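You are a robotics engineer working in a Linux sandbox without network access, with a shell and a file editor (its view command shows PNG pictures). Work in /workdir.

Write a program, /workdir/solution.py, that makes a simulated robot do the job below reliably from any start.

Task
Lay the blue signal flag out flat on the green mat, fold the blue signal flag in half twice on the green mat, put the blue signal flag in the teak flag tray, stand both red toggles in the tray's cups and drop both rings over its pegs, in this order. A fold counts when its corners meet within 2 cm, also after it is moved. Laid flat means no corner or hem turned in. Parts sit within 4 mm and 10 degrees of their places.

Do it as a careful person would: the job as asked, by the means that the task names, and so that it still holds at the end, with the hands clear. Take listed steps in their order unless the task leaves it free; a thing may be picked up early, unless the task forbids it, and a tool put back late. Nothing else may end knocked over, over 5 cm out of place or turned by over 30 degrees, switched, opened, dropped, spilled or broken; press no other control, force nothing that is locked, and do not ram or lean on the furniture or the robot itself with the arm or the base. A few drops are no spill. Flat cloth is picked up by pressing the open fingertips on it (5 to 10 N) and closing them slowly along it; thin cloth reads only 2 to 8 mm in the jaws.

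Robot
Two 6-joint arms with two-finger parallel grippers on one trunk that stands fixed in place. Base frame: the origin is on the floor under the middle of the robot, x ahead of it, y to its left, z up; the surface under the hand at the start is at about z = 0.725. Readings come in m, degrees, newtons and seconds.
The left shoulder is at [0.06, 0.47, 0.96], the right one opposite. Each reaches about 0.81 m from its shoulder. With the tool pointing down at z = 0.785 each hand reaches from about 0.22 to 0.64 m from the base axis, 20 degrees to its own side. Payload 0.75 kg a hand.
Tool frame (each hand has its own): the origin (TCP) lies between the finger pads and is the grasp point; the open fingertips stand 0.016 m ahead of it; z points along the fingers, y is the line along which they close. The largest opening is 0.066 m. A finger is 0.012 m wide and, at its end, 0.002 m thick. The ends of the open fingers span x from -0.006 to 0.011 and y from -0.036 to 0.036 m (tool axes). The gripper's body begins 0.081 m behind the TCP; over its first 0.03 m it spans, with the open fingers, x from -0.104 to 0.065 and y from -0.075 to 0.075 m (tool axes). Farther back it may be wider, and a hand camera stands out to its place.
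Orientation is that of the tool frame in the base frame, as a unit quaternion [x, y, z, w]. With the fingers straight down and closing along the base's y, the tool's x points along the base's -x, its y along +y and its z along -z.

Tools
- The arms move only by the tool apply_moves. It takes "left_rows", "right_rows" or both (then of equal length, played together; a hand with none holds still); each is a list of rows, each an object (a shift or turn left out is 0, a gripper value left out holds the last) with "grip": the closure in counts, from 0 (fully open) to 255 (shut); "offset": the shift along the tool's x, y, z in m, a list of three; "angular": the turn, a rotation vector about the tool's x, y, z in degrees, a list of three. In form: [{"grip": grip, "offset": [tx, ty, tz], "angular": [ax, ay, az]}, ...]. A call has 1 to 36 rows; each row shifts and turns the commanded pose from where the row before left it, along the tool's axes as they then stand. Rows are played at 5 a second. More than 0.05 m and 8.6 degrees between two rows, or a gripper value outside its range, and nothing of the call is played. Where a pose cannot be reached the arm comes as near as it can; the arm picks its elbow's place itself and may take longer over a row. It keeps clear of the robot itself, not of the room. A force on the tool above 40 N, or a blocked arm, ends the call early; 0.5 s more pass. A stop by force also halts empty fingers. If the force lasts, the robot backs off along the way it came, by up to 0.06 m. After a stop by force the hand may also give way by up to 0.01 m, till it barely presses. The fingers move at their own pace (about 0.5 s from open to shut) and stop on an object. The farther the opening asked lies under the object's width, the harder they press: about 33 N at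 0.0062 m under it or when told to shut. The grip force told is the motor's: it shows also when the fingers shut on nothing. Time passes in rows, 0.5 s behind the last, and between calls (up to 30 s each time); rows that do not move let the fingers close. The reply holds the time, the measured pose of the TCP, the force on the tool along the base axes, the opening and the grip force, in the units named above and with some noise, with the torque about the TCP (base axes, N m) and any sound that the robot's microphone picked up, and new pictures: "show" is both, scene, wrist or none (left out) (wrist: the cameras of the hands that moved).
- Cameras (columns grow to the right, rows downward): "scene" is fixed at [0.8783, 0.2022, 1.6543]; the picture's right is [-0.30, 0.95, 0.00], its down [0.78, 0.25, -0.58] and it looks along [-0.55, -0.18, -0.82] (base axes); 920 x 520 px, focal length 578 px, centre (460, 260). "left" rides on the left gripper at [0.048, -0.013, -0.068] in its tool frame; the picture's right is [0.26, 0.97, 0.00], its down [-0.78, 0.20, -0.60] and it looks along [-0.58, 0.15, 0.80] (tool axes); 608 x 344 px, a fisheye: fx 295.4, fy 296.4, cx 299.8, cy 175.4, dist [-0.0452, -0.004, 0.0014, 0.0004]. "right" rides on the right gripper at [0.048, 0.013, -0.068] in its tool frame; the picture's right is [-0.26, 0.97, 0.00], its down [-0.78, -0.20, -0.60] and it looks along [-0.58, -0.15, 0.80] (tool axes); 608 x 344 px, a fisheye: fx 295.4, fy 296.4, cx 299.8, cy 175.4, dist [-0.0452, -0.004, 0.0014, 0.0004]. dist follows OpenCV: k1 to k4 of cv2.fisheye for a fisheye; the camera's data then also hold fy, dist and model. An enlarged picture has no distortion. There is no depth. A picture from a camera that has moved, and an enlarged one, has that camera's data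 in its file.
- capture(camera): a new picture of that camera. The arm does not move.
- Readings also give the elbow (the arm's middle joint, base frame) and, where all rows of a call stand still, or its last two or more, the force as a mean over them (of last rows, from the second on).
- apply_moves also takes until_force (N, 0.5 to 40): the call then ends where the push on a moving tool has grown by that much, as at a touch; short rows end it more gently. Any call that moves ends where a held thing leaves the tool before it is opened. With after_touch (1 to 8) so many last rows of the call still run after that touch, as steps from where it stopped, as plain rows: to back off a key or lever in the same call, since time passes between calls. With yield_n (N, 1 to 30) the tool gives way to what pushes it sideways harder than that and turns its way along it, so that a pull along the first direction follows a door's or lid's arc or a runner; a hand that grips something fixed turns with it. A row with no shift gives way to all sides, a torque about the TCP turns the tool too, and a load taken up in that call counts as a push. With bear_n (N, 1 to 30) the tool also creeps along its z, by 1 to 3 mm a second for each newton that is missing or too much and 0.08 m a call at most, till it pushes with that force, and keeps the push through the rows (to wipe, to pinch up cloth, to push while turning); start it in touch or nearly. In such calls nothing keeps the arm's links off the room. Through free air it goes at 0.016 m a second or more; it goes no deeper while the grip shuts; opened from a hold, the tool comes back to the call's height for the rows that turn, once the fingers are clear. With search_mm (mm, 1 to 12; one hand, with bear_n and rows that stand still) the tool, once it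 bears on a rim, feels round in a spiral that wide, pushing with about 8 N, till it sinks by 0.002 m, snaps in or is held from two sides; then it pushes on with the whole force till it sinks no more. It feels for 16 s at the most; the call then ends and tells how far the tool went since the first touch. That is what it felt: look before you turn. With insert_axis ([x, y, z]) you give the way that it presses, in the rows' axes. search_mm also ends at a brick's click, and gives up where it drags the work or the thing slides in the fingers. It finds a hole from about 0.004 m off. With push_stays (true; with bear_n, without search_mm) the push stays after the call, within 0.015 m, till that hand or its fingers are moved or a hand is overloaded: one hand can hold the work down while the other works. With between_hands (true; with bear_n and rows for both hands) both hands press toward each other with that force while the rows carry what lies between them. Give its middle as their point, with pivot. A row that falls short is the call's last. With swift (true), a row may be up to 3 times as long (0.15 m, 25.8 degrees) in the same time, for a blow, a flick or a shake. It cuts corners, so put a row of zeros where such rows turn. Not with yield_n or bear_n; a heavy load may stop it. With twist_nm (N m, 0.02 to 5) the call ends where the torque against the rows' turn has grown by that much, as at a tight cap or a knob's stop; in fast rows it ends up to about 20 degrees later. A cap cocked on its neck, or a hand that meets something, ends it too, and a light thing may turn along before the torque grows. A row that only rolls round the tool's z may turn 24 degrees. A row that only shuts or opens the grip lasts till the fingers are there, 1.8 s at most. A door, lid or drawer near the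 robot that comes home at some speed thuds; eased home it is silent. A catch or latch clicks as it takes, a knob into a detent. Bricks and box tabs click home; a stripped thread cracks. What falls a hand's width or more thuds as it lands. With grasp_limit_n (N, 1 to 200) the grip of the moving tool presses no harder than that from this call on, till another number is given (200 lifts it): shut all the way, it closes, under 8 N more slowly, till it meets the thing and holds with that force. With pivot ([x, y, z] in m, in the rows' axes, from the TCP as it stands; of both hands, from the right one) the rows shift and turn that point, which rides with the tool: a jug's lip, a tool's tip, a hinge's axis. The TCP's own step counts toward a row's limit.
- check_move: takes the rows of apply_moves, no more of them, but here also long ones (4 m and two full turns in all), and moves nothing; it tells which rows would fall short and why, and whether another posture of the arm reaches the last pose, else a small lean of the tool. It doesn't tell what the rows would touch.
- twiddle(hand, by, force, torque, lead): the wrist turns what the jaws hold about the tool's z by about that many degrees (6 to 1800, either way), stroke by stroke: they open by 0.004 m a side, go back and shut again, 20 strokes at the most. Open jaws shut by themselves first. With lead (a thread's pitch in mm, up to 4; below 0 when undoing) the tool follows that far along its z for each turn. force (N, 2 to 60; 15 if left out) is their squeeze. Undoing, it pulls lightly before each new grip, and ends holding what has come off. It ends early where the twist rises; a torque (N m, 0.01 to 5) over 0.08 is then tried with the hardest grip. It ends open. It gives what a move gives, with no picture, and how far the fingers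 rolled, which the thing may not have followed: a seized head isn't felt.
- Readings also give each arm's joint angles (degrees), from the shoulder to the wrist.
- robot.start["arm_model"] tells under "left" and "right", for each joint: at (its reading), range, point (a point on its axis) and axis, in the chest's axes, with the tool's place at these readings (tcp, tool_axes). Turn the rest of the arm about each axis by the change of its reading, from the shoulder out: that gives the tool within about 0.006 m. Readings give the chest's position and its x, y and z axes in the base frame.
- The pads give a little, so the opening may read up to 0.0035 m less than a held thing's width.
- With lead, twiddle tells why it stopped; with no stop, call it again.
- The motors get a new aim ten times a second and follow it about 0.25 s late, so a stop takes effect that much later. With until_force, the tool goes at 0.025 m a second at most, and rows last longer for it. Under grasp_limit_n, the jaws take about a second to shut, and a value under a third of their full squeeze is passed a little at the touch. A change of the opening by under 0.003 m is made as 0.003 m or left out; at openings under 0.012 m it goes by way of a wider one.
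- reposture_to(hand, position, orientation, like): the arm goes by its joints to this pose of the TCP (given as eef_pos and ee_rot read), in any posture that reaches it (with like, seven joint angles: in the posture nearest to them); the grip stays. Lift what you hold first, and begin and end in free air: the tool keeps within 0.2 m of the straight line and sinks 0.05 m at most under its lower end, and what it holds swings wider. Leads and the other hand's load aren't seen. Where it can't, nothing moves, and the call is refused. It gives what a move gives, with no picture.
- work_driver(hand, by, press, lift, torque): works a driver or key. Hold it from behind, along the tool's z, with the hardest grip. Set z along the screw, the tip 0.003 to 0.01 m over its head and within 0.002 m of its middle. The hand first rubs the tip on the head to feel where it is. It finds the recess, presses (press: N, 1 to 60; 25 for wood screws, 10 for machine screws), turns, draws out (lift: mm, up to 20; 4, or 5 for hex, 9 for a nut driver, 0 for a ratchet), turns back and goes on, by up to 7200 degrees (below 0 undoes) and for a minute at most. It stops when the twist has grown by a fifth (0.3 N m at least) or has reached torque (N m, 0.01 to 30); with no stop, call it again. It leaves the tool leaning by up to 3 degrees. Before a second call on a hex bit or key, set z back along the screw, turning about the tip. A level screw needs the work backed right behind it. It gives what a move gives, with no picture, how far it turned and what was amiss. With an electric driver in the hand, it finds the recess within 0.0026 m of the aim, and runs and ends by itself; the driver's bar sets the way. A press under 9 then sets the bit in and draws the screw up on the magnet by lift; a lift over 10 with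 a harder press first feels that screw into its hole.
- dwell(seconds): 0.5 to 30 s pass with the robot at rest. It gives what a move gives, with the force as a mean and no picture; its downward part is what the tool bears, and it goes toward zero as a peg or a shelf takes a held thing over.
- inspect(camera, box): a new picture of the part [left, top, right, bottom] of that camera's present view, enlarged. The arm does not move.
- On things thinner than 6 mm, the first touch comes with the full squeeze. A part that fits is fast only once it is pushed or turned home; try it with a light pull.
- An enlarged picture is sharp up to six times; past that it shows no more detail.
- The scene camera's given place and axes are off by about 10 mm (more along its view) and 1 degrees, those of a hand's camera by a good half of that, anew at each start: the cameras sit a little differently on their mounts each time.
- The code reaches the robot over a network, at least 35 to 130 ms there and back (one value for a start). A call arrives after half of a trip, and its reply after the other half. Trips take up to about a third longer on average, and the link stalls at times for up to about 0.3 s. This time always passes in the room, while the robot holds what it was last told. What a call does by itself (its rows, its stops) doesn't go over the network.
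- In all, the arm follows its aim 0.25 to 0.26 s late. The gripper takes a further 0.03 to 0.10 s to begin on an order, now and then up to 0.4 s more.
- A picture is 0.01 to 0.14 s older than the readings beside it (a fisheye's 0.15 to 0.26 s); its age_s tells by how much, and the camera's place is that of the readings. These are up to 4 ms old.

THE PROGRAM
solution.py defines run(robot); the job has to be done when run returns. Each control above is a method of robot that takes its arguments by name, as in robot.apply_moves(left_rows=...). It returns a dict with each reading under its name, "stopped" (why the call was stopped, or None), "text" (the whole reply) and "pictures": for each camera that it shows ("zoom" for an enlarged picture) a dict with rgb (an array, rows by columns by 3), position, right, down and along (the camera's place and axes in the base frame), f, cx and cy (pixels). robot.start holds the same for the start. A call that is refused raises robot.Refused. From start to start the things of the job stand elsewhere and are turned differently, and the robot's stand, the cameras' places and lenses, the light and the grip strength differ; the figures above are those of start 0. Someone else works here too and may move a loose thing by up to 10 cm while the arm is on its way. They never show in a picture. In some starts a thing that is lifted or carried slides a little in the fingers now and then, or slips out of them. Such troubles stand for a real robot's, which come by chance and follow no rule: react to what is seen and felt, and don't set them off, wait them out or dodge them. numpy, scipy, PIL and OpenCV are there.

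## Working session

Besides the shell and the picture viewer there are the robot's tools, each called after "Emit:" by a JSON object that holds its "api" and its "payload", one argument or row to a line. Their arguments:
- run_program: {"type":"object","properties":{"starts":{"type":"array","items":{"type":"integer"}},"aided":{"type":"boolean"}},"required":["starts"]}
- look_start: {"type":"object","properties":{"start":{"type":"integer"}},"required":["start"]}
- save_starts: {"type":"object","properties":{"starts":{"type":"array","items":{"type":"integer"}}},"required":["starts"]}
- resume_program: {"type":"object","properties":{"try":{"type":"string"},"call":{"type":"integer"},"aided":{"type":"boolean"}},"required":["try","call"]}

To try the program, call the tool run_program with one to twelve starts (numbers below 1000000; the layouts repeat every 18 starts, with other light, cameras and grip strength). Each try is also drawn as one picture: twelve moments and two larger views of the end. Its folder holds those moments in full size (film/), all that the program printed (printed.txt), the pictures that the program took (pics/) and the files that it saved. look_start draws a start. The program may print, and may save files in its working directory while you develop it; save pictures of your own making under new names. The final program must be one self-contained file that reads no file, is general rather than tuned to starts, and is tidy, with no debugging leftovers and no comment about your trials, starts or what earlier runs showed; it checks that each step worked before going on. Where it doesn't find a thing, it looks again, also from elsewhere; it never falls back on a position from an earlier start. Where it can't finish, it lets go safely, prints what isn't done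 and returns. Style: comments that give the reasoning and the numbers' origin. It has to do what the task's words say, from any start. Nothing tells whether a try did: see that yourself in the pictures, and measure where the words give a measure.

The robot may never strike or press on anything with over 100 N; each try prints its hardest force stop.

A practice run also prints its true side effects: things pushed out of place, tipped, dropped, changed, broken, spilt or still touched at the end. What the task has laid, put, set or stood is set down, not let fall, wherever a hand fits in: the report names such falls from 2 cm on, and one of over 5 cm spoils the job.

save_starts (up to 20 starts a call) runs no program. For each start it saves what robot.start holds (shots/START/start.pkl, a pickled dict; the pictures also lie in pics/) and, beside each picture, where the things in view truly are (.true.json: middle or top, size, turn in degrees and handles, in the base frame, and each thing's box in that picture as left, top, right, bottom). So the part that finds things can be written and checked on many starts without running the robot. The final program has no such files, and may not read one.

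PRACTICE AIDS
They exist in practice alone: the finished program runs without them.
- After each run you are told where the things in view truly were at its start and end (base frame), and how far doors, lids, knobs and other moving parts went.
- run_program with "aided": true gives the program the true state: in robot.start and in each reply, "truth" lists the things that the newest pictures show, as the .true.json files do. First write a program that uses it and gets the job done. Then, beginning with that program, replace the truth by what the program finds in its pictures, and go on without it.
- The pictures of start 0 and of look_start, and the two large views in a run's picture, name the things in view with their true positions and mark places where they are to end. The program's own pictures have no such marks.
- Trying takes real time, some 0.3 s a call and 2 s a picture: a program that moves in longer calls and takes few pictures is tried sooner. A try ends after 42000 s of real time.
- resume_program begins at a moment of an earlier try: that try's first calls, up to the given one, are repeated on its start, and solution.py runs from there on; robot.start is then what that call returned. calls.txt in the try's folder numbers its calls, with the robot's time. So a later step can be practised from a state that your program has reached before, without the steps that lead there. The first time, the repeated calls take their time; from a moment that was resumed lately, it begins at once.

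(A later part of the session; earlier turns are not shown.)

```bash
cd /workdir; cat src/00_head.py src/10_geom.py src/20_arm.py
```

```text
"""Spread and fold the signal flag, stow it in the tray, then stow toggles and rings."""
import itertools

import cv2
import numpy as np
from scipy import ndimage
from scipy.optimize import least_squares
from scipy.spatial.transform import Rotation

TABLE = 0.725                      # height of the table top, from the job sheet
MAT = np.array([0.38, 0.46])       # the green mat, measured: depth and width
TIP = 0.016                        # the fingertips stand this far ahead of the TCP
JAW = 0.066                        # largest opening
UP = np.array([0.0, 0.0, 1.0])


class Trouble(Exception):
    """A step did not work and the program has no further way to try it."""
# ---------------------------------------------------------------- geometry

def unit(v):
    v = np.asarray(v, float)
    return v / (np.linalg.norm(v, axis=-1, keepdims=True) + 1e-12)


def turn(rotvec):
    return cv2.Rodrigues(np.asarray(rotvec, float))[0]


def rotvec(R):
    return Rotation.from_matrix(R).as_rotvec()


def frame(R, p):
    T = np.eye(4)
    T[:3, :3], T[:3, 3] = R, p
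    return T


def inverse(T):
    return frame(T[:3, :3].T, -T[:3, :3].T @ T[:3, 3])


def apply(T, points):
    return np.asarray(points, float) @ T[:3, :3].T + T[:3, 3]


def nudge(six):
    """A small rigid motion: rotation vector, then shift."""
    return frame(turn(six[:3]), six[3:])


def shifted(T, shift):
    return frame(T[:3, :3], T[:3, 3] + shift)


def between(A, B, s):
    """The pose a share s of the way from A to B."""
    R = A[:3, :3] @ turn(s * rotvec(A[:3, :3].T @ B[:3, :3]))
    return frame(R, (1 - s) * A[:3, 3] + s * B[:3, 3])


def heading(degrees):
    a = np.radians(degrees)
    return np.array([np.cos(a), np.sin(a), 0.0])


def bearing(v):
    return np.degrees(np.arctan2(v[1], v[0]))


def wrapped(degrees, period=360.0):
    return (degrees + period / 2) % period - period / 2


def at(xy, z):
    return np.array([xy[0], xy[1], z], float)


def attitude(yaw, lean=0.0, roll=0.0):
    """Tool axes for fingers that point down and lean toward the bearing yaw.

    The jaws close square to that bearing, and the hand camera looks along it.
    """
    fingers_down = np.diag([-1.0, 1.0, -1.0])
    return Rotation.from_euler("ZYX", [yaw, -lean, roll], degrees=True).as_matrix() @ fingers_down


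def tips_at(point, R):
    """The tool pose that puts the middle of the fingertips on a point."""
    return frame(R, np.asarray(point, float) - TIP * R[:, 2])


def tips_of(T):
    return T[:3, 3] + TIP * T[:3, 2]


# ---------------------------------------------------------------- pictures

class View:
    """A picture with its lens and the camera's calibrated pose."""

    def __init__(self, picture, owner, joints=None):
        self.rgb = (np.asarray(picture["rgb"]) * owner.balance).astype(np.float32)
        self.focal = np.array([picture["f"], picture.get("fy", picture["f"])])
        self.centre = np.array([picture["cx"], picture["cy"]]) - 0.5
        self.dist = picture["dist"] if picture.get("model") == "fisheye" else None
        u, _, v = np.linalg.svd(np.array([picture[k] for k in ("right", "down", "along")]).T)
        self.told = frame(u @ v, picture["position"])
        self.owner, self.joints = owner, joints
        self.place()

    def place(self):
        self.pose = self.owner.camera_pose(self.told, self.joints)
        self.eye = self.pose[:3, 3]

    def _bend(self, angle):
        return 1 + sum(k * angle ** (2 * i + 2) for i, k in enumerate(self.dist))

    def own_rays(self, pixels):
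        xy = (np.asarray(pixels, float) - self.centre) / self.focal
        if self.dist is None:
            return unit(np.concatenate([xy, np.ones_like(xy[..., :1])], -1))
        angle = bent = np.linalg.norm(xy, axis=-1, keepdims=True)
        for _ in range(8):
            angle = bent / self._bend(angle)
        return np.concatenate([unit(xy) * np.sin(angle), np.cos(angle)], -1)

    def rays(self, pixels):
        return self.own_rays(pixels) @ self.pose[:3, :3].T

    def on_level(self, pixels, z):
        d = self.rays(pixels)
        return self.eye + d * (z - self.eye[2]) / np.minimum(d[..., 2:], -1e-3)

    def pixels(self, points):
        c = apply(inverse(self.pose), points)
        if self.dist is None:
            return c[..., :2] / np.maximum(c[..., 2:], 1e-3) * self.focal + self.centre
        angle = np.arctan2(np.linalg.norm(c[..., :2], axis=-1, keepdims=True), c[..., 2:])
        return unit(c[..., :2]) * angle * self._bend(angle) * self.focal + self.centre

    def shows(self, points, margin=0):
        p = self.pixels(points)
        size = np.array(self.rgb.shape[1::-1])
        return np.all((p >= margin) & (p <= size - 1 - margin), axis=-1)


class Plan:
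    """A picture redrawn as seen from straight above, on the level z."""

    def __init__(self, view, middle, half, z, step=0.001):
        self.step, self.z = step, z
        self.origin = np.asarray(middle[:2], float) - half
        n = np.round(2 * np.broadcast_to(half, 2) / step).astype(int) + 1
        grid = np.stack(np.meshgrid(np.arange(n[0]), np.arange(n[1])), -1)
        self.points = self.world(grid)
        p = view.pixels(self.points).astype(np.float32)
        self.rgb = cv2.remap(view.rgb, p[..., 0], p[..., 1], cv2.INTER_LINEAR)

    def world(self, cells):
        xy = np.asarray(cells, float) * self.step + self.origin
        return np.concatenate([xy, np.full_like(xy[..., :1], self.z)], -1)

    def cells(self, points):
        return (np.asarray(points, float)[..., :2] - self.origin) / self.step


def sample(image, pixels):
    """Bilinear values of an image at pixel positions."""
    where = [pixels[..., 1], pixels[..., 0]]
    if image.ndim == 2:
        return ndimage.map_coordinates(image, where, order=1, mode="nearest")
    return np.stack([sample(image[..., k], pixels) for k in range(image.shape[2])], -1)


def smooth(rgb, sigma=1.0):
    return cv2.GaussianBlur(rgb.astype(np.float32), (0, 0), sigma)


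def edges(grey, least):
    """Sub-pixel edge points of a smooth image, with normals toward the brighter side."""
    gx, gy = cv2.Sobel(grey, cv2.CV_32F, 1, 0) / 8, cv2.Sobel(grey, cv2.CV_32F, 0, 1) / 8
    slope = np.hypot(gx, gy)
    v, u = np.nonzero(slope > least)
    p, n, here = np.c_[u, v].astype(float), unit(np.c_[gx[v, u], gy[v, u]]), slope[v, u]
    a, b = sample(slope, p - n), sample(slope, p + n)
    crest = (here >= a) & (here > b)
    p += n * (0.5 * (a - b) / np.minimum(a + b - 2 * here, -1e-6))[:, None]
    return p[crest], n[crest]


def blobs(mask, least=1):
    """The connected parts of a mask with at least so many pixels, largest first."""
    _, labels, stats, _ = cv2.connectedComponentsWithStats(mask.astype(np.uint8))
    area = stats[:, cv2.CC_STAT_AREA]
    return [labels == i for i in np.argsort(-area) if i > 0 and area[i] >= least]


def disc(radius):
    return cv2.getStructuringElement(cv2.MORPH_ELLIPSE, (2 * radius + 1, 2 * radius + 1))


def opened(mask, radius):
    return cv2.morphologyEx(mask.astype(np.uint8), cv2.MORPH_OPEN, disc(radius)) > 0


def closed(mask, radius):
    return cv2.morphologyEx(mask.astype(np.uint8), cv2.MORPH_CLOSE, disc(radius)) > 0


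def grown(mask, radius):
    return cv2.dilate(mask.astype(np.uint8), disc(radius)) > 0


def channels(rgb):
    return np.moveaxis(np.asarray(rgb, np.float32) + 1, -1, 0)


# Colours are told by ratios of the channels, which hold under any brightness.
def is_green(rgb):
    r, g, b = channels(rgb)
    return (g > 1.15 * r) & (g > 1.08 * b) & (g > 30)


def is_blue(rgb):
    r, g, b = channels(rgb)
    return (b > 1.9 * r) & (b > 1.5 * g) & (b > 40)


def is_red(rgb):
    r, g, b = channels(rgb)
    return (r > 2.0 * g) & (r > 1.8 * b) & (g < 1.45 * b + 6) & (r > 50)
# ---------------------------------------------------------------- arms and cameras

HAND = 0.2      # from the wrist's centre to the TCP, as in the arm model
# How far each joint trails its command through friction, measured in free air.
STICTION = np.radians([0.17, 0.9, 0.5, 0.3, 0.5, 0.35])
# The torque per radian of lead, from how far the hand gives under a known push.
STIFFNESS = np.array([200.0, 200.0, 170.0, 30.0, 45.0, 30.0])


class SceneCamera:
    name = "scene"

    def __init__(self):
        self.mount, self.balance = np.zeros(6), np.ones(3)

    def camera_pose(self, told, joints):
        return told @ nudge(self.mount)


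class Arm:
    """One arm: its kinematics, its calibration and the pose last commanded.

    The readings come from the motors, so the true pose is that of joints which
    stand off by small constant angles. All callers work in true poses.
    """

    def __init__(self, name, start):
        self.name, self.side = name, 1 if name == "left" else -1
        model = start["arm_model"][name]
        self.real = [j for j, axis in enumerate(model["axis"]) if np.any(axis)]
        chest = frame(np.array(start["chest axes"]).T, start["chest position"])
        self.axes = unit(np.array(model["axis"])[self.real] @ chest[:3, :3].T)
        self.points = apply(chest, np.array(model["point"])[self.real])
        self.zero = np.radians(model["at"])[self.real]
        self.limits = np.radians(model["range"])[self.real]
        u, _, v = np.linalg.svd(np.array(model["tool_axes"]).T)
        self.home = chest @ frame(u @ v, model["tcp"])
        self.shoulder = self.points[1]
        self.offsets, self.mount, self.balance = np.zeros(6), np.zeros(6), np.ones(3)
        self.joints = self.zero
        self.read(start)
        self.command, self.grip, self.push = self.joints, 0.0, np.zeros(3)

    def read(self, reply):
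        def get(key):
            return reply[f"{self.name}_{key}"]
        self.told = frame(Rotation.from_quat(get("ee_rot")).as_matrix(), get("eef_pos"))
        # The pose is read more finely than the joint angles, so these are refined from it.
        self.joints = self.solve(self.told, np.radians(get("joint angles"))[self.real])[0]
        self.width, self.force = get("grip_width"), np.array(get("ft_force"))

    def chain(self, q):
        """Tool pose, joint axes and a point on each axis at the joint angles q."""
        T, axes, points = np.eye(4), [], []
        for axis, point, angle in zip(self.axes, self.points, q - self.zero):
            axes.append(T[:3, :3] @ axis)
            points.append(T[:3, :3] @ point + T[:3, 3])
            R = turn(axis * angle)
            T = T @ frame(R, point - R @ point)
        return T @ self.home, np.array(axes), np.array(points)

    def solve(self, goal, q=None):
        """Joint angles for a tool pose by damped Newton steps, and whether they reach it."""
        q = np.array(self.joints if q is None else q)
        for _ in range(60):
            T, axes, points = self.chain(q)
            # The hand's length weighs turns against shifts.
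            miss = np.r_[goal[:3, 3] - T[:3, 3], HAND * rotvec(goal[:3, :3] @ T[:3, :3].T)]
            if np.linalg.norm(miss) < 5e-5:
                return q, True
            J = np.c_[np.cross(axes, T[:3, 3] - points), HAND * axes].T
            step = np.linalg.solve(J.T @ J + 1e-5 * np.eye(6), J.T @ miss)
            q = np.clip(q + step * min(1, 0.3 / np.abs(step).max()), *self.limits.T)
        return q, False

    def posture(self, goal):
        """The usual joint angles (elbow up, wrist bent down) for a pose, or None."""
        azimuth = self.outward(goal[:3, 3] - HAND * goal[:3, 2])
        roll = wrapped(bearing(goal[:3, 1]) - 90 - azimuth)
        q, reached = self.solve(goal, np.radians([-self.side * azimuth, 20, 100, 0, 60,
                                                  self.side * roll]))
        return q if reached else None

    def error(self, q):
        """What turns a pose as read at the joint angles q into the true one."""
        return self.chain(q + self.offsets)[0] @ inverse(self.chain(q)[0])

    def camera_pose(self, told, joints):
        return self.error(joints) @ told @ nudge(self.mount)

    @property
    def pose(self):
        return self.chain(self.joints + self.offsets)[0]

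    def outward(self, point):
        return bearing(np.asarray(point)[:2] - self.shoulder[:2])

    def stretch(self, goal):
        """Distance from shoulder to wrist; the arm is straight at 0.606 m."""
        return np.linalg.norm(goal[:3, 3] - HAND * goal[:3, 2] - self.shoulder)

    def line(self, goals, counts):
        """Joint angles (as read) along straight lines through true poses."""
        q, last, track = self.joints + self.offsets, self.pose, []
        for goal, n in zip(goals, counts):
            for i in range(n):
                q = self.solve(between(last, goal, (i + 1) / n), q)[0]
                track.append(q - self.offsets)
            last = goal
        return track

    def bend(self, q, force):
        """The lead of each joint that makes the fingertips push with this force."""
        T, axes, points = self.chain(q)
        return np.cross(axes, tips_of(T) - points) @ force / STIFFNESS

    def commands(self, track, push):
        """Joint commands for a track: each joint is led by as much as friction holds it back.

        The push of the fingertips changes to the new one over the first rows.
        """
        lead = self.command - self.joints - self.bend(self.joints, self.push)
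        last, out = self.joints, []
        for i, q in enumerate(track):
            lead = np.clip(lead + 6 * (q - last), -STICTION, STICTION)
            share = min(1, (i + 1) / min(len(track), 3))
            out.append(q + lead + self.bend(q, self.push + share * (push - self.push)))
            last = q
        self.push = push
        return out

    def reckon(self, track):
        """Correct the command, which the robot does not report, after a move in free air.

        Pressing and stops shift it, but a joint that has just moved trails it by its stiction.
        """
        lead = self.command - self.joints
        lately = track[-1] - track[max(len(track) - 4, 0)]
        lead = np.where(np.abs(lately) > 1.5 * STICTION, np.sign(lately) * STICTION, lead)
        self.command = self.joints + np.clip(lead, -2 * STICTION, 2 * STICTION)


class Rig:
    """Both arms and the three cameras behind the robot's calls."""

    def __init__(self, robot):
        self.robot = robot
        self.left, self.right = self.arms = [Arm(n, robot.start) for n in ("left", "right")]
        self.scene = SceneCamera()
        self.reply = robot.start

    def look(self, camera, box=None):
        if box is None:
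            picture = self.robot.capture(camera=camera.name)["pictures"][camera.name]
        else:
            box = [int(round(b)) for b in box]
            picture = self.robot.inspect(camera=camera.name, box=box)["pictures"]["zoom"]
        return View(picture, camera, getattr(camera, "joints", None))

    def play(self, commands, grips=None, **options):
        """Send each arm through its list of joint commands, one row each."""
        rows = {arm: [] for arm in commands}
        for k in range(len(next(iter(commands.values())))):
            ends = {arm: (arm.chain(arm.command)[0], arm.chain(c[k])[0]) for arm, c in commands.items()}
            # A row may shift by 0.05 m and turn by 8.6 degrees; swift ones by three times that.
            scale = 3 if options.get("swift") else 1
            n = max(count_rows(A, B, 0.049 * scale, 0.148 * scale) for A, B in ends.values())
            for arm, (A, B) in ends.items():
                arm.command = commands[arm][k]
                for i in range(n):
                    step = inverse(between(A, B, i / n)) @ between(A, B, (i + 1) / n)
                    rows[arm].append({"offset": step[:3, 3].round(6).tolist(),
                                      "angular": np.degrees(rotvec(step[:3, :3])).round(4).tolist()})
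                    if grips and arm in grips:
                        arm.grip = rows[arm][-1]["grip"] = float(grips[arm][k])
        for first in range(0, len(rows[arm]), 36):
            part = {a.name + "_rows": r[first:first + 36] for a, r in rows.items()}
            self.reply = self.robot.apply_moves(**part, **options)
            for arm in self.arms:
                arm.read(self.reply)
            if self.reply["stopped"]:
                for arm in commands:
                    arm.command = arm.joints
                break
        return self.reply

    def run(self, tracks, rest=0, free=True, jaws=None, push=None, **options):
        """Follow joint tracks, while the jaws go evenly to the given openings."""
        count = len(next(iter(tracks.values())))
        grips = {arm: np.linspace(arm.grip, 255 * (1 - width / JAW), count + 1)[1:]
                 for arm, width in (jaws or {}).items()}
        commands = {arm: arm.commands(track, push[arm] if push else np.zeros(3))
                    for arm, track in tracks.items()}
        starts = {arm: arm.joints for arm in tracks}
        reply = self.play({arm: c + c[-1:] * rest for arm, c in commands.items()},
                          {arm: np.r_[g, [g[-1]] * rest] for arm, g in grips.items()}, **options)
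        if free and not push and not reply["stopped"] and "bear_n" not in options:
            for arm, track in tracks.items():
                arm.reckon([starts[arm]] + track)
        return reply

    def move(self, paths, speed=0.15, **options):
        """Move on straight lines through true poses, the arms in step; speed is in m/s."""
        paths = {arm: p if isinstance(p, list) else [p] for arm, p in paths.items()}
        counts = np.max([[count_rows(A, B, speed / 5, 0.13) for A, B in zip([arm.pose] + p, p)]
                         for arm, p in paths.items()], axis=0)
        return self.run({arm: arm.line(p, counts) for arm, p in paths.items()}, **options)

    def settle(self, goals, within=0.001, tries=6, level=False):
        """Work off what is left between the hands and their goals; level: sideways only."""
        for _ in range(tries):
            commands = {}
            for arm, goal in goals.items():
                miss = (tips_of(goal) - tips_of(arm.pose)) * [1, 1, 0.3 if level else 1]
                twist = rotvec(goal[:3, :3] @ arm.pose[:3, :3].T)
                if np.linalg.norm(miss) > within or np.linalg.norm(twist) > 0.02:
                    step = arm.line([goal], [1])[0] - arm.joints
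                    lead = arm.command - arm.joints
                    # A joint that has to turn back is first freed of most of its old lead.
                    back = (np.abs(step) > 0.15 * STICTION) & (lead * np.sign(step) < 0.5 * STICTION)
                    lead = np.where(back, 0.5 * STICTION * np.sign(step), lead)
                    commands[arm] = [arm.joints + lead + step]
            if not commands:
                return True
            self.play(commands)
        return False

    def hold(self, arms, rows, jaws=None, **options):
        """Stand still for so many rows, while the jaws go to the given openings."""
        grips = {arm: np.linspace(arm.grip, 255 * (1 - width / JAW), rows + 1)[1:]
                 for arm, width in (jaws or {}).items()}
        return self.play({arm: [arm.command] * rows for arm in arms}, grips, **options)


def count_rows(A, B, shift, twist):
    """How many rows lead from one pose to another within these steps."""
    return int(np.ceil(max(np.linalg.norm(B[:3, 3] - A[:3, 3]) / shift,
                           np.linalg.norm(rotvec(A[:3, :3].T @ B[:3, :3])) / twist, 1)))
```

```bash
cd /workdir; cat src/25_clear.py src/30_calib.py src/40_touch.py
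```

```text
# ---------------------------------------------------------------- reach and clearance

PLATFORM = np.array([0.18, 0.835])     # front and top of the robot's own platform, as pictured
# The hand as boxes (low corner, high corner) in tool axes, measured in pictures:
# rail, body and wrist, stalk, the box on it, and the camera.
HAND_BOXES = np.array([
    [[-0.028, -0.076, -0.100], [0.028, 0.076, -0.074]],
    [[-0.030, -0.028, -0.225], [0.030, 0.028, -0.074]],
    [[-0.070, -0.020, -0.140], [-0.030, 0.020, -0.100]],
    [[-0.110, -0.026, -0.138], [-0.064, 0.026, -0.094]],
    [[0.028, -0.026, -0.094], [0.063, 0.026, -0.066]]])


def finger_points(opening):
    """Points along the edges of both fingers, which widen and thicken from tip to root."""
    return np.array([[0.0025 + sx * (0.006 + 0.022 * s), sy * (opening / 2 + t * (0.002 + 0.025 * s)),
                      TIP - 0.075 * s]
                     for s in np.linspace(0, 1, 9) for sx in (-1, 1) for sy in (-1, 1) for t in (0, 1)])


BODY_POINTS = np.array([low + share * (high - low) for low, high in HAND_BOXES
                        for share in itertools.product(np.linspace(0, 1, 4), repeat=3)])


def platform_gap(T):
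    p = apply(T, BODY_POINTS)
    return np.maximum(p[:, 0] - PLATFORM[0], p[:, 2] - PLATFORM[1]).min()


def hand_gap(A, B):
    """The least distance between the bodies of two hands."""
    def one_way(T):
        p = apply(T, BODY_POINTS)[:, None]
        out = np.maximum(HAND_BOXES[:, 0] - p, p - HAND_BOXES[:, 1])
        return np.linalg.norm(np.maximum(out, 0), axis=-1).min()
    return min(one_way(inverse(A) @ B), one_way(inverse(B) @ A))
# ---------------------------------------------------------------- calibration on the mat

# The corner of each open fingertip that is nearest to the hand camera, in tool axes.
TIP_CORNERS = np.array([[0.0085, -0.0334, TIP], [0.0085, 0.0334, TIP]])


class Mat:
    """The mat's rectangle: middle x, y and turn. Its axes are ahead and to the left."""

    def __init__(self, x, y, yaw):
        self.place = np.array([x, y, yaw], float)

    @property
    def pose(self):
        return frame(turn(UP * self.place[2]), at(self.place, TABLE))

    @property
    def corners(self):
        signs = np.array([[-1, -1], [1, -1], [1, 1], [-1, 1]])
        return apply(self.pose, np.c_[signs * MAT / 2, np.zeros(4)])


def find_mat(view):
    """The mat as the smallest rectangle round its green, or None."""
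    plan = Plan(view, (0.5, 0.0), np.array([0.35, 0.6]), TABLE, 0.003)
    rgb = smooth(plan.rgb)
    parts = blobs(closed(opened(is_green(rgb), 1) | is_blue(rgb), 3))
    if not parts:
        return None
    green = plan.points[parts[0] & is_green(rgb)][:, :2].astype(np.float32)
    if len(green) < 1000:
        return None
    middle, size, angle = cv2.minAreaRect(green)
    if np.abs(np.sort(size) - MAT).max() > 0.06:
        return None
    return Mat(*middle, np.radians(wrapped(angle + (90 if size[0] > size[1] else 0), 180)))


class MatEdges:
    """The points of one picture where green borders on the grey table."""

    def __init__(self, view):
        self.view = view
        rgb = smooth(view.rgb)
        p, n = edges(rgb[..., 0] + rgb[..., 2], 5)
        inside, outside = sample(rgb, p - 3.5 * n) + 1, sample(rgb, p + 3.5 * n) + 1
        # The table is 1.44 times as bright as the mat in green, and a further 1.23 and
        # 1.19 times in red and blue, whatever the camera's colour cast.
        gain = outside / inside
        gain[:, ::2] /= gain[:, 1:2]
        keep = np.all(np.abs(gain - [1.24, 1.46, 1.19]) < [0.11, 0.22, 0.08], axis=1)
        self.p, self.n, self.table = p[keep][::3], n[keep][::3], outside[keep][::3]
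        self.rays = view.own_rays(self.p)
        self.side = np.full(len(self.p), -1)

    def angles(self, corners):
        """The angle by which each point's ray misses each side of the mat."""
        a = apply(inverse(self.view.pose), corners)
        return self.rays @ unit(np.cross(a, np.roll(a, -1, 0))).T

    def match(self, corners, tolerance):
        """Give each point the side of the mat that it runs along, if it is near enough."""
        here, out, along = (self.view.on_level(self.p + d, TABLE)
                            for d in (0, self.n, self.n[:, ::-1] * [-1, 1]))
        sides = np.roll(corners, -1, 0) - corners
        reach = (here @ sides.T - np.sum(corners * sides, 1)) / np.sum(sides ** 2, 1)
        fits = ((np.abs(unit(along - here) @ unit(sides).T) > 0.93) & (np.abs(reach - 0.5) < 0.6)
                & ((out - here) @ np.cross(sides, UP).T > 0))
        miss = np.where(fits, np.abs(self.angles(corners)), np.inf)
        self.side = np.where(miss.min(1, initial=np.inf) < tolerance, miss.argmin(1), -1)

    def misses(self, corners):
        used = self.side >= 0
        return self.angles(corners)[used, self.side[used]] * 300       # in pixels of a hand camera


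def fit_line(points):
    """A line through 2-D points as (normal, offset)."""
    middle = points.mean(0)
    normal = np.linalg.svd(points - middle, full_matrices=False)[2][1]
    return normal, normal @ middle


def find_fingertips(views):
    """Pixels of the two fingertip corners, and the mask of the open fingers.

    Over pictures from several poses only the fingers stay black throughout.
    """
    value = smooth(np.max([v.rgb for v in views], axis=0).max(2), 0.8)
    dark, light = np.percentile(value, 15), np.percentile(value[:100, 200:400], 10)
    black = value < (dark + light) / 2
    rim, normal = edges(value, 8)
    rim = rim[sample(value, rim - 3 * normal) < (dark + light) / 2]
    tips = []
    # The fingers reach in from both sides; their corners are the extremes up and inward.
    for inward, columns in ((1, slice(120, 300)), (-1, slice(300, 490))):
        window = np.zeros_like(black)
        window[:, columns] = opened(black, 1)[:, columns]
        fingers = blobs(window, 2000)
        if not fingers:
            return None, black
        p = np.argwhere(fingers[0])[:, ::-1]
        way = unit([0.6 * inward, -1])
        corner = p[np.argmax(p @ way)]
        off = rim - corner
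        near = np.abs(np.linalg.norm(off, axis=1) - 9) < 5
        flank = off @ [way[1], -way[0]] > 0
        if min(np.sum(near & flank), np.sum(near & ~flank)) < 5:
            return None, black
        normals, offsets = zip(fit_line(rim[near & flank]), fit_line(rim[near & ~flank]))
        tips.append(np.linalg.solve(normals, offsets))
    return np.array(tips), black


def adjust(rig, mat, seen, fingertips):
    """Fit the mat's place, the joint offsets and the camera mounts to all that was seen."""
    # Each unknown with how far it is expected to be off (m and radians); the
    # figures for joints and mounts follow the robot's data sheet.
    hand_mount = [0.012] * 3 + [0.006] * 3
    unknowns = [(mat, "place", [1.0] * 3), (rig.scene, "mount", [0.02] * 3 + [0.012] * 3)]
    for arm in rig.arms:
        unknowns += [(arm, "offsets", [0.015] * 3 + [0.04] * 3), (arm, "mount", hand_mount)]
    spread = np.concatenate([s for _, _, s in unknowns])
    guess = np.r_[mat.place, np.zeros(len(spread) - 3)]

    def misses(x):
        rest = x * spread + guess
        for owner, name, s in unknowns:
            setattr(owner, name, rest[:len(s)])
            rest = rest[len(s):]
        corners, out = mat.corners, [x]
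        for e in seen:
            e.view.place()
            # Play in the joints moves a whole picture, so its points count as a few only.
            out.append(e.misses(corners) * 0.5)
        for view, tool, pixels in fingertips:
            camera = inverse(tool) @ view.told @ nudge(view.owner.mount)
            ahead = unit(apply(inverse(camera), TIP_CORNERS))
            out.append(np.tile((ahead - view.own_rays(pixels)).ravel() * 300, 4))
        return np.concatenate(out)

    x = (np.concatenate([getattr(o, n) for o, n, _ in unknowns]) - guess) / spread
    for tolerance in (0.16, 0.06, 0.02, 0.008):
        misses(x)
        for e in seen:
            e.match(mat.corners, tolerance)
        x = least_squares(misses, x, loss="soft_l1", x_scale="jac", max_nfev=12).x
    misses(x)


# Poses from which the left hand looks at the mat (the right one mirrors them):
# x, y from the mat's middle line, z, yaw, lean, roll. They differ in every joint,
# so that each joint's offset shows, and they span the places where the hand works.
CALIBRATION_POSES = [
    (0.32, 0.17, 1.00, -10, -15, 0),
    (0.29, 0.16, 0.85, 20, -5, -15),
    (0.30, 0.20, 0.84, -40, 20, 5),
    (0.42, 0.18, 0.85, -125, 0, 0),
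    (0.42, 0.21, 0.96, -95, -10, -10),
    (0.45, 0.36, 0.90, -115, 5, 15),
    (0.30, 0.38, 0.85, -65, 10, -10),
]


def calibrate(rig):
    """Find the mat, and with it the true poses of both hands and of all cameras."""
    scene = View(rig.robot.start["pictures"]["scene"], rig.scene)
    mat = find_mat(scene)
    seen, fingertips = [MatEdges(scene)], []
    for x, y, z, yaw, lean, roll in CALIBRATION_POSES:
        poses = {arm: frame(attitude(arm.side * yaw, lean, arm.side * roll),
                            [x, mat.place[1] + arm.side * y, z]) for arm in rig.arms}
        reply = rig.move(poses, 0.23, rest=2, show="wrist")
        seen += [MatEdges(View(reply["pictures"][arm.name], arm, arm.joints)) for arm in rig.arms]
    for arm in rig.arms:
        views = [e.view for e in seen if e.view.owner is arm]
        pixels, arm.fingers = find_fingertips(views)
        fingertips.append((views[-1], arm.told, pixels))
    adjust(rig, mat, seen, fingertips)
    for camera in [rig.scene] + rig.arms:
        table = np.vstack([e.table[e.side >= 0] for e in seen if e.view.owner is camera])
        camera.balance = np.median(table[:, 1:2] / table, axis=0)
    return mat
# ---------------------------------------------------------------- handling cloth

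def lifted(poses, height):
    return {arm: shifted(T, UP * height) for arm, T in poses.items()}


def resting(T):
    """The pose raised so that the lowest edge of leaning fingertips is where their middle was."""
    return shifted(T, -UP * min(x * T[2, 0] for x in (-0.0035, 0.0085)))


def press(rig, goals, force, opening=JAW, clear=0.005, within=0.0012):
    """Set the fingertips down on their goals, from so far above, and bear on them."""
    goals = {arm: resting(T) for arm, T in goals.items()}
    rig.move(lifted(goals, clear + 0.025), 0.2, jaws={arm: opening for arm in goals})
    rig.move(lifted(goals, clear), 0.05, free=False)
    logarm(rig,'down',lifted(goals,clear))
    rig.settle(lifted(goals, clear), within, tries=3, level=True)
    rig.move(lifted(goals, 0.0005), 0.03, free=False)
    logarm(rig,'touch',goals)
    bear(rig, {arm: force for arm in goals})
    logarm(rig,'bear',goals)


def bear(rig, forces):
    """Push straight down until each hand feels its force."""
    asked = dict(forces)
    for _ in range(4):
        rig.run({arm: [arm.joints] * 2 for arm in forces}, rest=1,
                push={arm: -UP * f for arm, f in asked.items()})
        # On the way down the joints' friction adds about 2 N to the reading.
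        felt = {arm: arm.force[2] - 2.0 for arm in forces}
        log('   felt',[round(f,1) for f in felt.values()],[round(f,1) for f in asked.values()])
        if all(-0.2 < felt[arm] / f - 1 < 0.5 for arm, f in forces.items()):
            return
        for arm, f in forces.items():
            asked[arm] = np.clip(asked[arm] + 0.5 * (f - felt[arm]), 0.6 * f, 1.6 * f)


def pinch(rig, arms, force):
    """Shut the jaws along the cloth. Steps of 12 mm are slow enough and keep the grip firm."""
    for _ in range(4):
        widest = max(arm.width for arm in arms)
        widths = [w for w in (0.052, 0.04, 0.028, 0.016) if w < widest - 0.005] + [0, 0]
        reply = rig.play({arm: [arm.command] * len(widths) for arm in arms},
                         {arm: [255 * (1 - min(w, arm.width) / JAW) for w in widths] for arm in arms})
        logarm(rig,'shut',{a:a.pose for a in arms})
        if not reply["stopped"] or max(arm.width for arm in arms) < 0.005:
            return
        # The cloth creeping under the pads can read as a slip, which ends the call and the push.
        for arm in arms:
            arm.push = np.zeros(3)
        bear(rig, {arm: force for arm in arms})


def drag(rig, goals, force, speed=0.05):
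    """Slide the bearing fingertips to new places; the cloth goes with them."""
    push = {arm: force * (0.5 * unit((tips_of(T) - tips_of(arm.pose)) * [1, 1, 0]) - UP)
            for arm, T in goals.items()}
    rig.move({arm: tips_at(at(tips_of(T), tips_of(arm.pose)[2]), T[:3, :3])
              for arm, T in goals.items()}, speed, push=push)
    logarm(rig,'drag',goals)


class Bar:
    """The hands that hold one fold, moved as if they were joined by a bar."""

    def __init__(self, poses, way):
        self.poses, self.way = poses, way
        self.middle = at(np.mean([tips_of(T) for T in poses.values()], axis=0), TABLE)

    def at(self, xy, height, swing=0.0, tilt=0.0, lean=0.0):
        """Poses with the bar swung about the vertical, and the fingers tilted to trail."""
        R = turn(UP * np.radians(swing)) @ turn(np.cross(UP, self.way) * np.radians(tilt))
        move = frame(R, at(xy, TABLE + height)) @ frame(np.eye(3), -self.middle)
        more = turn([0, -np.radians(lean), 0])
        return {arm: move @ tips_at(tips_of(T), T[:3, :3] @ more) for arm, T in self.poses.items()}

    def path(self, stations):
        poses = [self.at(*s) for s in stations]
        return {arm: [p[arm] for p in poses] for arm in self.poses}
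```

```bash
cd /workdir; cat dev/devtools.py dev/xcommon.py dev/x8.py; cat dev/gaps.sh dev/build.py
```

```text
import pickle, os, time, traceback
np.set_printoptions(suppress=True,linewidth=200,precision=4)
_f=open("log.txt","w")
def log(*a):
    _f.write(" ".join(str(i) for i in a)+"\n"); _f.flush()
def thing(r,name): return [t for t in r.get('truth',[]) if t['name']==name]
def logflag(rig,tag=''):
    f=thing(rig.reply,'blue signal flag')
    if f: f=f[0]; log('   flag',tag,f['own_corners'],'open',f['lies_open'],'top',f['top_z'])
    return f
def logarm(rig,tag,goals=None):
    for a in goals or rig.arms:
        log(f"{tag:9s}{a.name[0]} t{rig.reply['t']:.1f} tip",tips_of(a.pose).round(4),'err',((tips_of(a.pose)-tips_of(goals[a]))*1000).round(1) if goals else '','F',a.force,'w',a.width,rig.reply[a.name+'_grasp_force'],rig.reply['stopped'] or '')
def save_cal(rig,mat,name='cal.pkl'):
    pickle.dump(dict(bal=[c.balance for c in [rig.scene]+rig.arms],fingers=[a.fingers for a in rig.arms],mat=mat.place,scene=rig.scene.mount,arms={a.name:(a.offsets,a.mount,a.command,a.grip) for a in rig.arms}),open(name,'wb'))
def load_cal(rig,name,cmd=False):
    d=pickle.load(open(name,'rb')); rig.scene.mount=d['scene']
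    for c,b in zip([rig.scene]+rig.arms,d['bal']): c.balance=b
    for a,f in zip(rig.arms,d['fingers']): a.fingers=f
    for a in rig.arms:
        a.offsets,a.mount=d['arms'][a.name][:2]
        if cmd: a.command,a.grip=d['arms'][a.name][2:]
    return Mat(*d['mat'])

_n=[0]
def snap(rig,tag,c=(0.42,0.02),half=0.26,z=TABLE):
    P=rig.scene_view.pixels(np.array([[c[0]+a*half*0.8,c[1]+b*half,z] for a in(-1,1) for b in(-1,1)]))
    v=rig.look(rig.scene,np.r_[np.maximum(P.min(0),0),np.minimum(P.max(0),[919,519])])
    keep(v,tag); return v
def keep(v,tag):
    _n[0]+=1; cv2.imwrite(f's{_n[0]:02d}_{tag}.jpg',np.clip(v.rgb[...,::-1],0,255).astype(np.uint8))
START=int(os.getcwd().split('start')[-1].split('_')[0])
V=START//18
FAKE=False
def corners(rig,off,stage=0):
    if FAKE and stage==1: return np.array([[.27,.19,TABLE],[.27,-.18,TABLE],[.57,-.18,TABLE],[.57,.19,TABLE]])
    if FAKE and stage==2: return np.array([[.425,.19,TABLE],[.425,-.18,TABLE],[.425,-.18,TABLE],[.425,.19,TABLE]])
    return np.c_[np.array(thing(rig.reply,'blue signal flag')[0]['own_corners'])[:,:2]+off,np.full(4,TABLE)]
def gaps(rig,tag):
    f=thing(rig.reply,'blue signal flag')
    if not f: return
    f=f[0]; C=np.array(f['own_corners']); D=np.linalg.norm(C[:,None]-C,axis=2)*1000
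    log('   GAPS',tag,'t',rig.reply['t'],C.tolist(),'open',f['lies_open'],'top',f['top_z'],'| 03',((C[3]-C[0])*1000).round(),'12',((C[2]-C[1])*1000).round(),'01',((C[1]-C[0])*1000).round(),'max',D.max().round())
VIEWS=[]
def pack(v): return dict(rgb=np.clip(v.rgb,0,255).astype(np.uint8),focal=v.focal,centre=v.centre,dist=v.dist,pose=v.pose)
def shot(rig,tag,c=(0.42,0.0),half=0.27):
    v=snap(rig,tag,c,half); VIEWS.append((tag,'scene',pack(v),thing(rig.reply,'blue signal flag'))); return v
def wrist(rig,arm,tag):
    v=rig.look(arm); keep(v,tag+arm.name[0]); VIEWS.append((tag,arm.name,pack(v),thing(rig.reply,'blue signal flag'))); return v
def viewpoint(arm,target,dist,yaw,lean):
    R=attitude(yaw,lean); d=R@unit([-0.36,arm.side*0.15,0.92]); return frame(R,target-d*dist-R@np.array([0.048,-arm.side*0.013,-0.068]))
def park(a): return frame(attitude(0),[0.27,a.side*0.42,0.93])
def check(paths,tag):
    for a,P in paths.items():
        q=a.joints; out=[]
        for T in P:
            q,ok=a.solve(T,q); out.append(f"{a.stretch(T):.3f}{'' if ok else '!!'}({np.degrees(q[3]):.0f},{np.degrees(q[4]):.0f},{np.degrees(q[5]):.0f})p{platform_gap(T)*1000:.0f}")
        log('   reach',tag,a.name[0],*out)
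    if len(paths)==2: log('   handgap',[round(hand_gap(A,B)*1000) for A,B in zip(*paths.values())])
def release(rig,arms,way):
    rig.hold(arms,1,jaws={a:0.02 for a in arms})
    rig.move({a:[shifted(a.pose,way*0.04+UP*0.012),shifted(a.pose,way*0.045+UP*0.07)] for a in arms},0.08)
def run(robot):
    try: run2(robot)
    finally: pickle.dump(VIEWS,open('views.pkl','wb'))
def rel(rig,tag,w,off,bar):
    """corners relative to the hands: behind the bar, across, height"""
    f=thing(rig.reply,'blue signal flag')
    if not f: return
    C=np.array(f[0]['own_corners'])+np.r_[off,0]; m=np.mean([tips_of(a.pose) for a in rig.arms],axis=0)
    a,b=[tips_of(a.pose) for a in rig.arms]; u=unit((a-b)*[1,1,0]); back=np.cross(u,UP)
    if back[0]<0: back=-back
    log(f"   REL {tag:10s} x{m[0]:.3f} h{(a[2]-TABLE)*1000:.0f},{(b[2]-TABLE)*1000:.0f} back",((C-m)@back*1000).round(),'across',((C-m)@u*1000).round(),'z',((C[:,2]-TABLE)*1000).round(),rig.reply['stopped'] or '')
def fling(rig,bar,stations):
    P=bar.path(stations); check(P,'fling')
    rig.run({a:a.line(p,[1]*len(p)) for a,p in P.items()},swift=True,rest=1)
    logarm(rig,'flung',{a:p[-1] for a,p in P.items()})
def lay(rig,bar,mode,l,e,w,sw,D,off,tag,t=20,dsw=0):
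    def S(s,h,tilt=t): return (e-w*(D-s),h,sw+dsw*min(1,max(0,(s-0.03)/(D-0.05))),tilt)
    if mode=='G':
        rig.move(bar.path([S(0,l+0.03)]),0.12,rest=1); rel(rig,'hang',w,off,bar)
        P=bar.path([S(0,l+0.012),S(0.01,l-0.010),S(0.09,l-0.014),S(0.125,l-0.03),S(D,0.012,5)]); check(P,'G'); rig.move(P,0.09)
    else:
        pre=mode[-1]=='p'
        rig.move(bar.path([S(0.11 if pre else 0,l+0.03)]),0.12,rest=2); rel(rig,'hang',w,off,bar)
        st=[S(0.055,l+0.035),S(0,l+0.035)] if pre else []
        if mode[1]=='1': st+=[S(0.10,l-0.005),S(D-0.012,0.032+max(l-0.125,0),8)]
        if mode[1]=='2': st+=[S(0.135,l-0.03),S(D-0.012,0.032,8)]
        if mode[1]=='0': st+=[S(0.07,l+0.005),S(0.14,l*0.6),S(D-0.012,0.03,8)]
        fling(rig,bar,st+[S(D-0.005,0.025,6)]); rel(rig,mode,w,off,bar)
        rig.move(bar.path([S(D,0.012,5)]),0.06)
    rel(rig,tag+' '+mode,w,off,bar); gaps(rig,tag+' '+mode)
def run2(robot):
    rig=Rig(robot); L,R=rig.arms
    mat=load_cal(rig,f'/workdir/runs/010_start{START}/cal.pkl'); rig.scene_view=View(robot.start['pictures']['scene'],rig.scene)
    off=mat.place[:2]-thing(robot.start,'green mat')[0]['top'][:2]
    unc,m1,m2,ccw,diag=[(1,'G','F1',0,0),(1,'G','F1p',0,0),(1,'G','F2',0,0),(1,'G','G',0,45),(0,'F1','F0p',0,0),(0,'F1','F1',0,30),(1,'F1','F2p',0,0),(0,'F2','F1p',1,0),
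                        (0,'F1p','F1',1,0),(0,'F1p','G',0,45),(0,'F0p','F1p',0,30),(0,'F0','F2',1,0)][V%12]
    log('mode',unc,m1,m2,'ccw' if ccw else 'cw',diag)
    C=corners(rig,off); my=mat.place[1]
    eL=unit(C[3]-C[0]); eR=unit(C[2]-C[1]); s=0.135; F=6
    pL=C[0]+s*eL+0.012*np.cross(eL,UP); pR=C[1]+s*eR-0.02*np.cross(eR,UP)
    G={L:tips_at(pL,attitude(bearing(eL)-90,10)),R:tips_at(pR,attitude(bearing(eR)+90,10))}
    if unc:
        d=heading(bearing(eR)+45); w0=[0.042,0.05,0.042,0.06,0,0,0.05][V]; cl=[0.010,0.012,0.018,0.02,0,0,0.02][V]
        T=tips_at(C[1]+d*(0.003+w0/2),attitude(bearing(d)-90,0))
        rig.move({L:shifted(G[L],[0,0.12,0.12]),R:shifted(T,UP*0.06)},0.22)
        press(rig,{R:T},5,opening=w0,clear=0.012); gaps(rig,'pressed')
        rig.hold([R],2,jaws={R:w0-cl}); gaps(rig,'ridge'); wrist(rig,R,'ridge')
        rig.hold([R],2,jaws={R:w0})
        rig.move({R:shifted(R.pose,UP*0.06)},0.1); gaps(rig,'UNC')
    rig.move(lifted(G,0.08),0.22)
    press(rig,G,F,within=0.004)
    iL=(tips_of(L.pose)-C[0])@np.cross(eL,UP); iR=-(tips_of(R.pose)-C[1])@np.cross(eR,UP)
    def spread(W): return {L:tips_at([0.42-0.15+s,my+W/2-iL,TABLE],attitude(-90,10)),R:tips_at([0.42-0.15+s,my-W/2+iR,TABLE],attitude(90,10))}
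    drag(rig,spread(0.366),F); gaps(rig,'drag'); log('sep',np.linalg.norm(tips_of(L.pose)-tips_of(R.pose))+iL+iR)
    rig.run({a:[a.joints]*3 for a in rig.arms},push={a:-UP*1.0 for a in rig.arms})
    rig.move({a:[shifted(a.pose,UP*0.004),shifted(a.pose,UP*0.008),shifted(a.pose,UP*0.04)] for a in rig.arms},0.1); gaps(rig,'FLAT')
    shot(rig,'flat')
    # fold 1
    C=corners(rig,off,1); mL=(C[0]+C[3])/2; mR=(C[1]+C[2])/2; u=unit(mL-mR); way=np.cross(UP,u)
    inset=0.02; bias=0.001
    G={L:tips_at(mL-inset*u-bias*way,attitude(bearing(-u),10)),R:tips_at(mR+inset*u-bias*way,attitude(bearing(u),10))}
    press(rig,G,8); pinch(rig,[L,R],8); gaps(rig,'shut')
    bar=Bar(G,way); sw=wrapped(180-bearing(way)); l=0.117; e=np.array([0.315,my]); w=np.array([-1,0])
    rig.move(bar.path([(bar.middle,0.04),(bar.middle,l+0.03)]),0.1)
    lay(rig,bar,m1,l,e,w,sw,0.23,off,'L1')
    release(rig,[L,R],at(w,0)*0.5); gaps(rig,'FOLD1')
    rig.move({a:shifted(a.pose,[0.04,a.side*0.1,0.08]) for a in rig.arms},0.2); shot(rig,'fold1')
    # fold 2
    far,near=(L,R) if ccw else (R,L); sg=1 if ccw else -1
    F2=9
    C=corners(rig,off,2); mL=(C[0]+C[3])/2; mR=(C[1]+C[2])/2; u=unit(mL-mR); a0=np.cross(u,UP); hem=(mL+mR)/2
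    hem=hem+a0*(np.sort((C-hem)@a0)[1:3].mean())
    pf=hem-a0*0.018; pn=hem-a0*0.122
    if pn[0]<0.298: pn=pn+a0*min(0.298-pn[0],0.012)
    G={far:tips_at(pf,attitude(bearing(a0),0)),near:tips_at(pn,attitude(bearing(a0),25))}
    check({a:[T] for a,T in G.items()},'pinch2')
    rig.move({far:shifted(G[far],UP*0.07+u*sg*0.1),near:shifted(G[near],UP*0.07-u*sg*0.1)},0.2)
    rig.move(lifted(G,0.06),0.15)
    press(rig,G,F2,clear=0.012); pinch(rig,[L,R],F2); gaps(rig,'shut2')
    bar=Bar(G,u*sg); sw=wrapped(180-(8+diag)*sg-bearing(u*sg)); w=heading(180-8*sg)[:2]; l=0.145; e=np.array([0.31,0.02*sg]); m=bar.middle[:2]; mm=np.array([0.35,0.03*sg])
    st=[(m,0.04),(mm,l+0.02)]+[(mm+(0.02*k,-0.005*k*sg),l+0.03,sw*k/4,3*k,0) for k in range(1,5)]
    P=bar.path(st); check(P,'f2')
    rig.move(P,0.1); gaps(rig,'swung')
    lay(rig,bar,m2,l,e,w,sw,0.235-0.001*diag,off,'L2',30 if not diag else 20,diag*sg)
    release(rig,[L,R],at(w,0)*0.5); gaps(rig,'FOLD2')
    mid=at(e-0.065*w,TABLE)
    rig.move({L:[shifted(L.pose,[0.03,0.1,0.08]),park(L)],R:[shifted(R.pose,[0.03,-0.1,0.08]),viewpoint(R,mid,0.27,50,0)]},0.22,jaws={L:JAW,R:JAW},rest=1); v=wrist(rig,R,'fold2')
#!/bin/bash
# usage: gaps.sh RUN TAGS
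for d in $(ls -d runs/$1_start* | sort -t t -k3 -n); do echo "== $d"; grep -E "GAPS ($2) |^mode" $d/log.txt | sed -E 's/ t [0-9.]+ \[\[.*\]\] open/ open/; s/\[ +/[/g; s/  +/ /g; s/\. /,/g; s/\.\]/]/g'; done
"""build.py [experiment.py]: solution.py = src/*.py (+ dev helpers + experiment)"""
import sys,glob
s='\n\n'.join(open(f).read() for f in sorted(glob.glob('/workdir/src/*.py')))
open('/workdir/dev/sol.py','w').write(s)
if len(sys.argv)>1: s+='\n\n'+open('/workdir/dev/devtools.py').read()+'\n\n'+'\n\n'.join(open(f).read() for f in sys.argv[1:])
open('/workdir/solution.py','w').write(s)
compile(s,'solution.py','exec')
```

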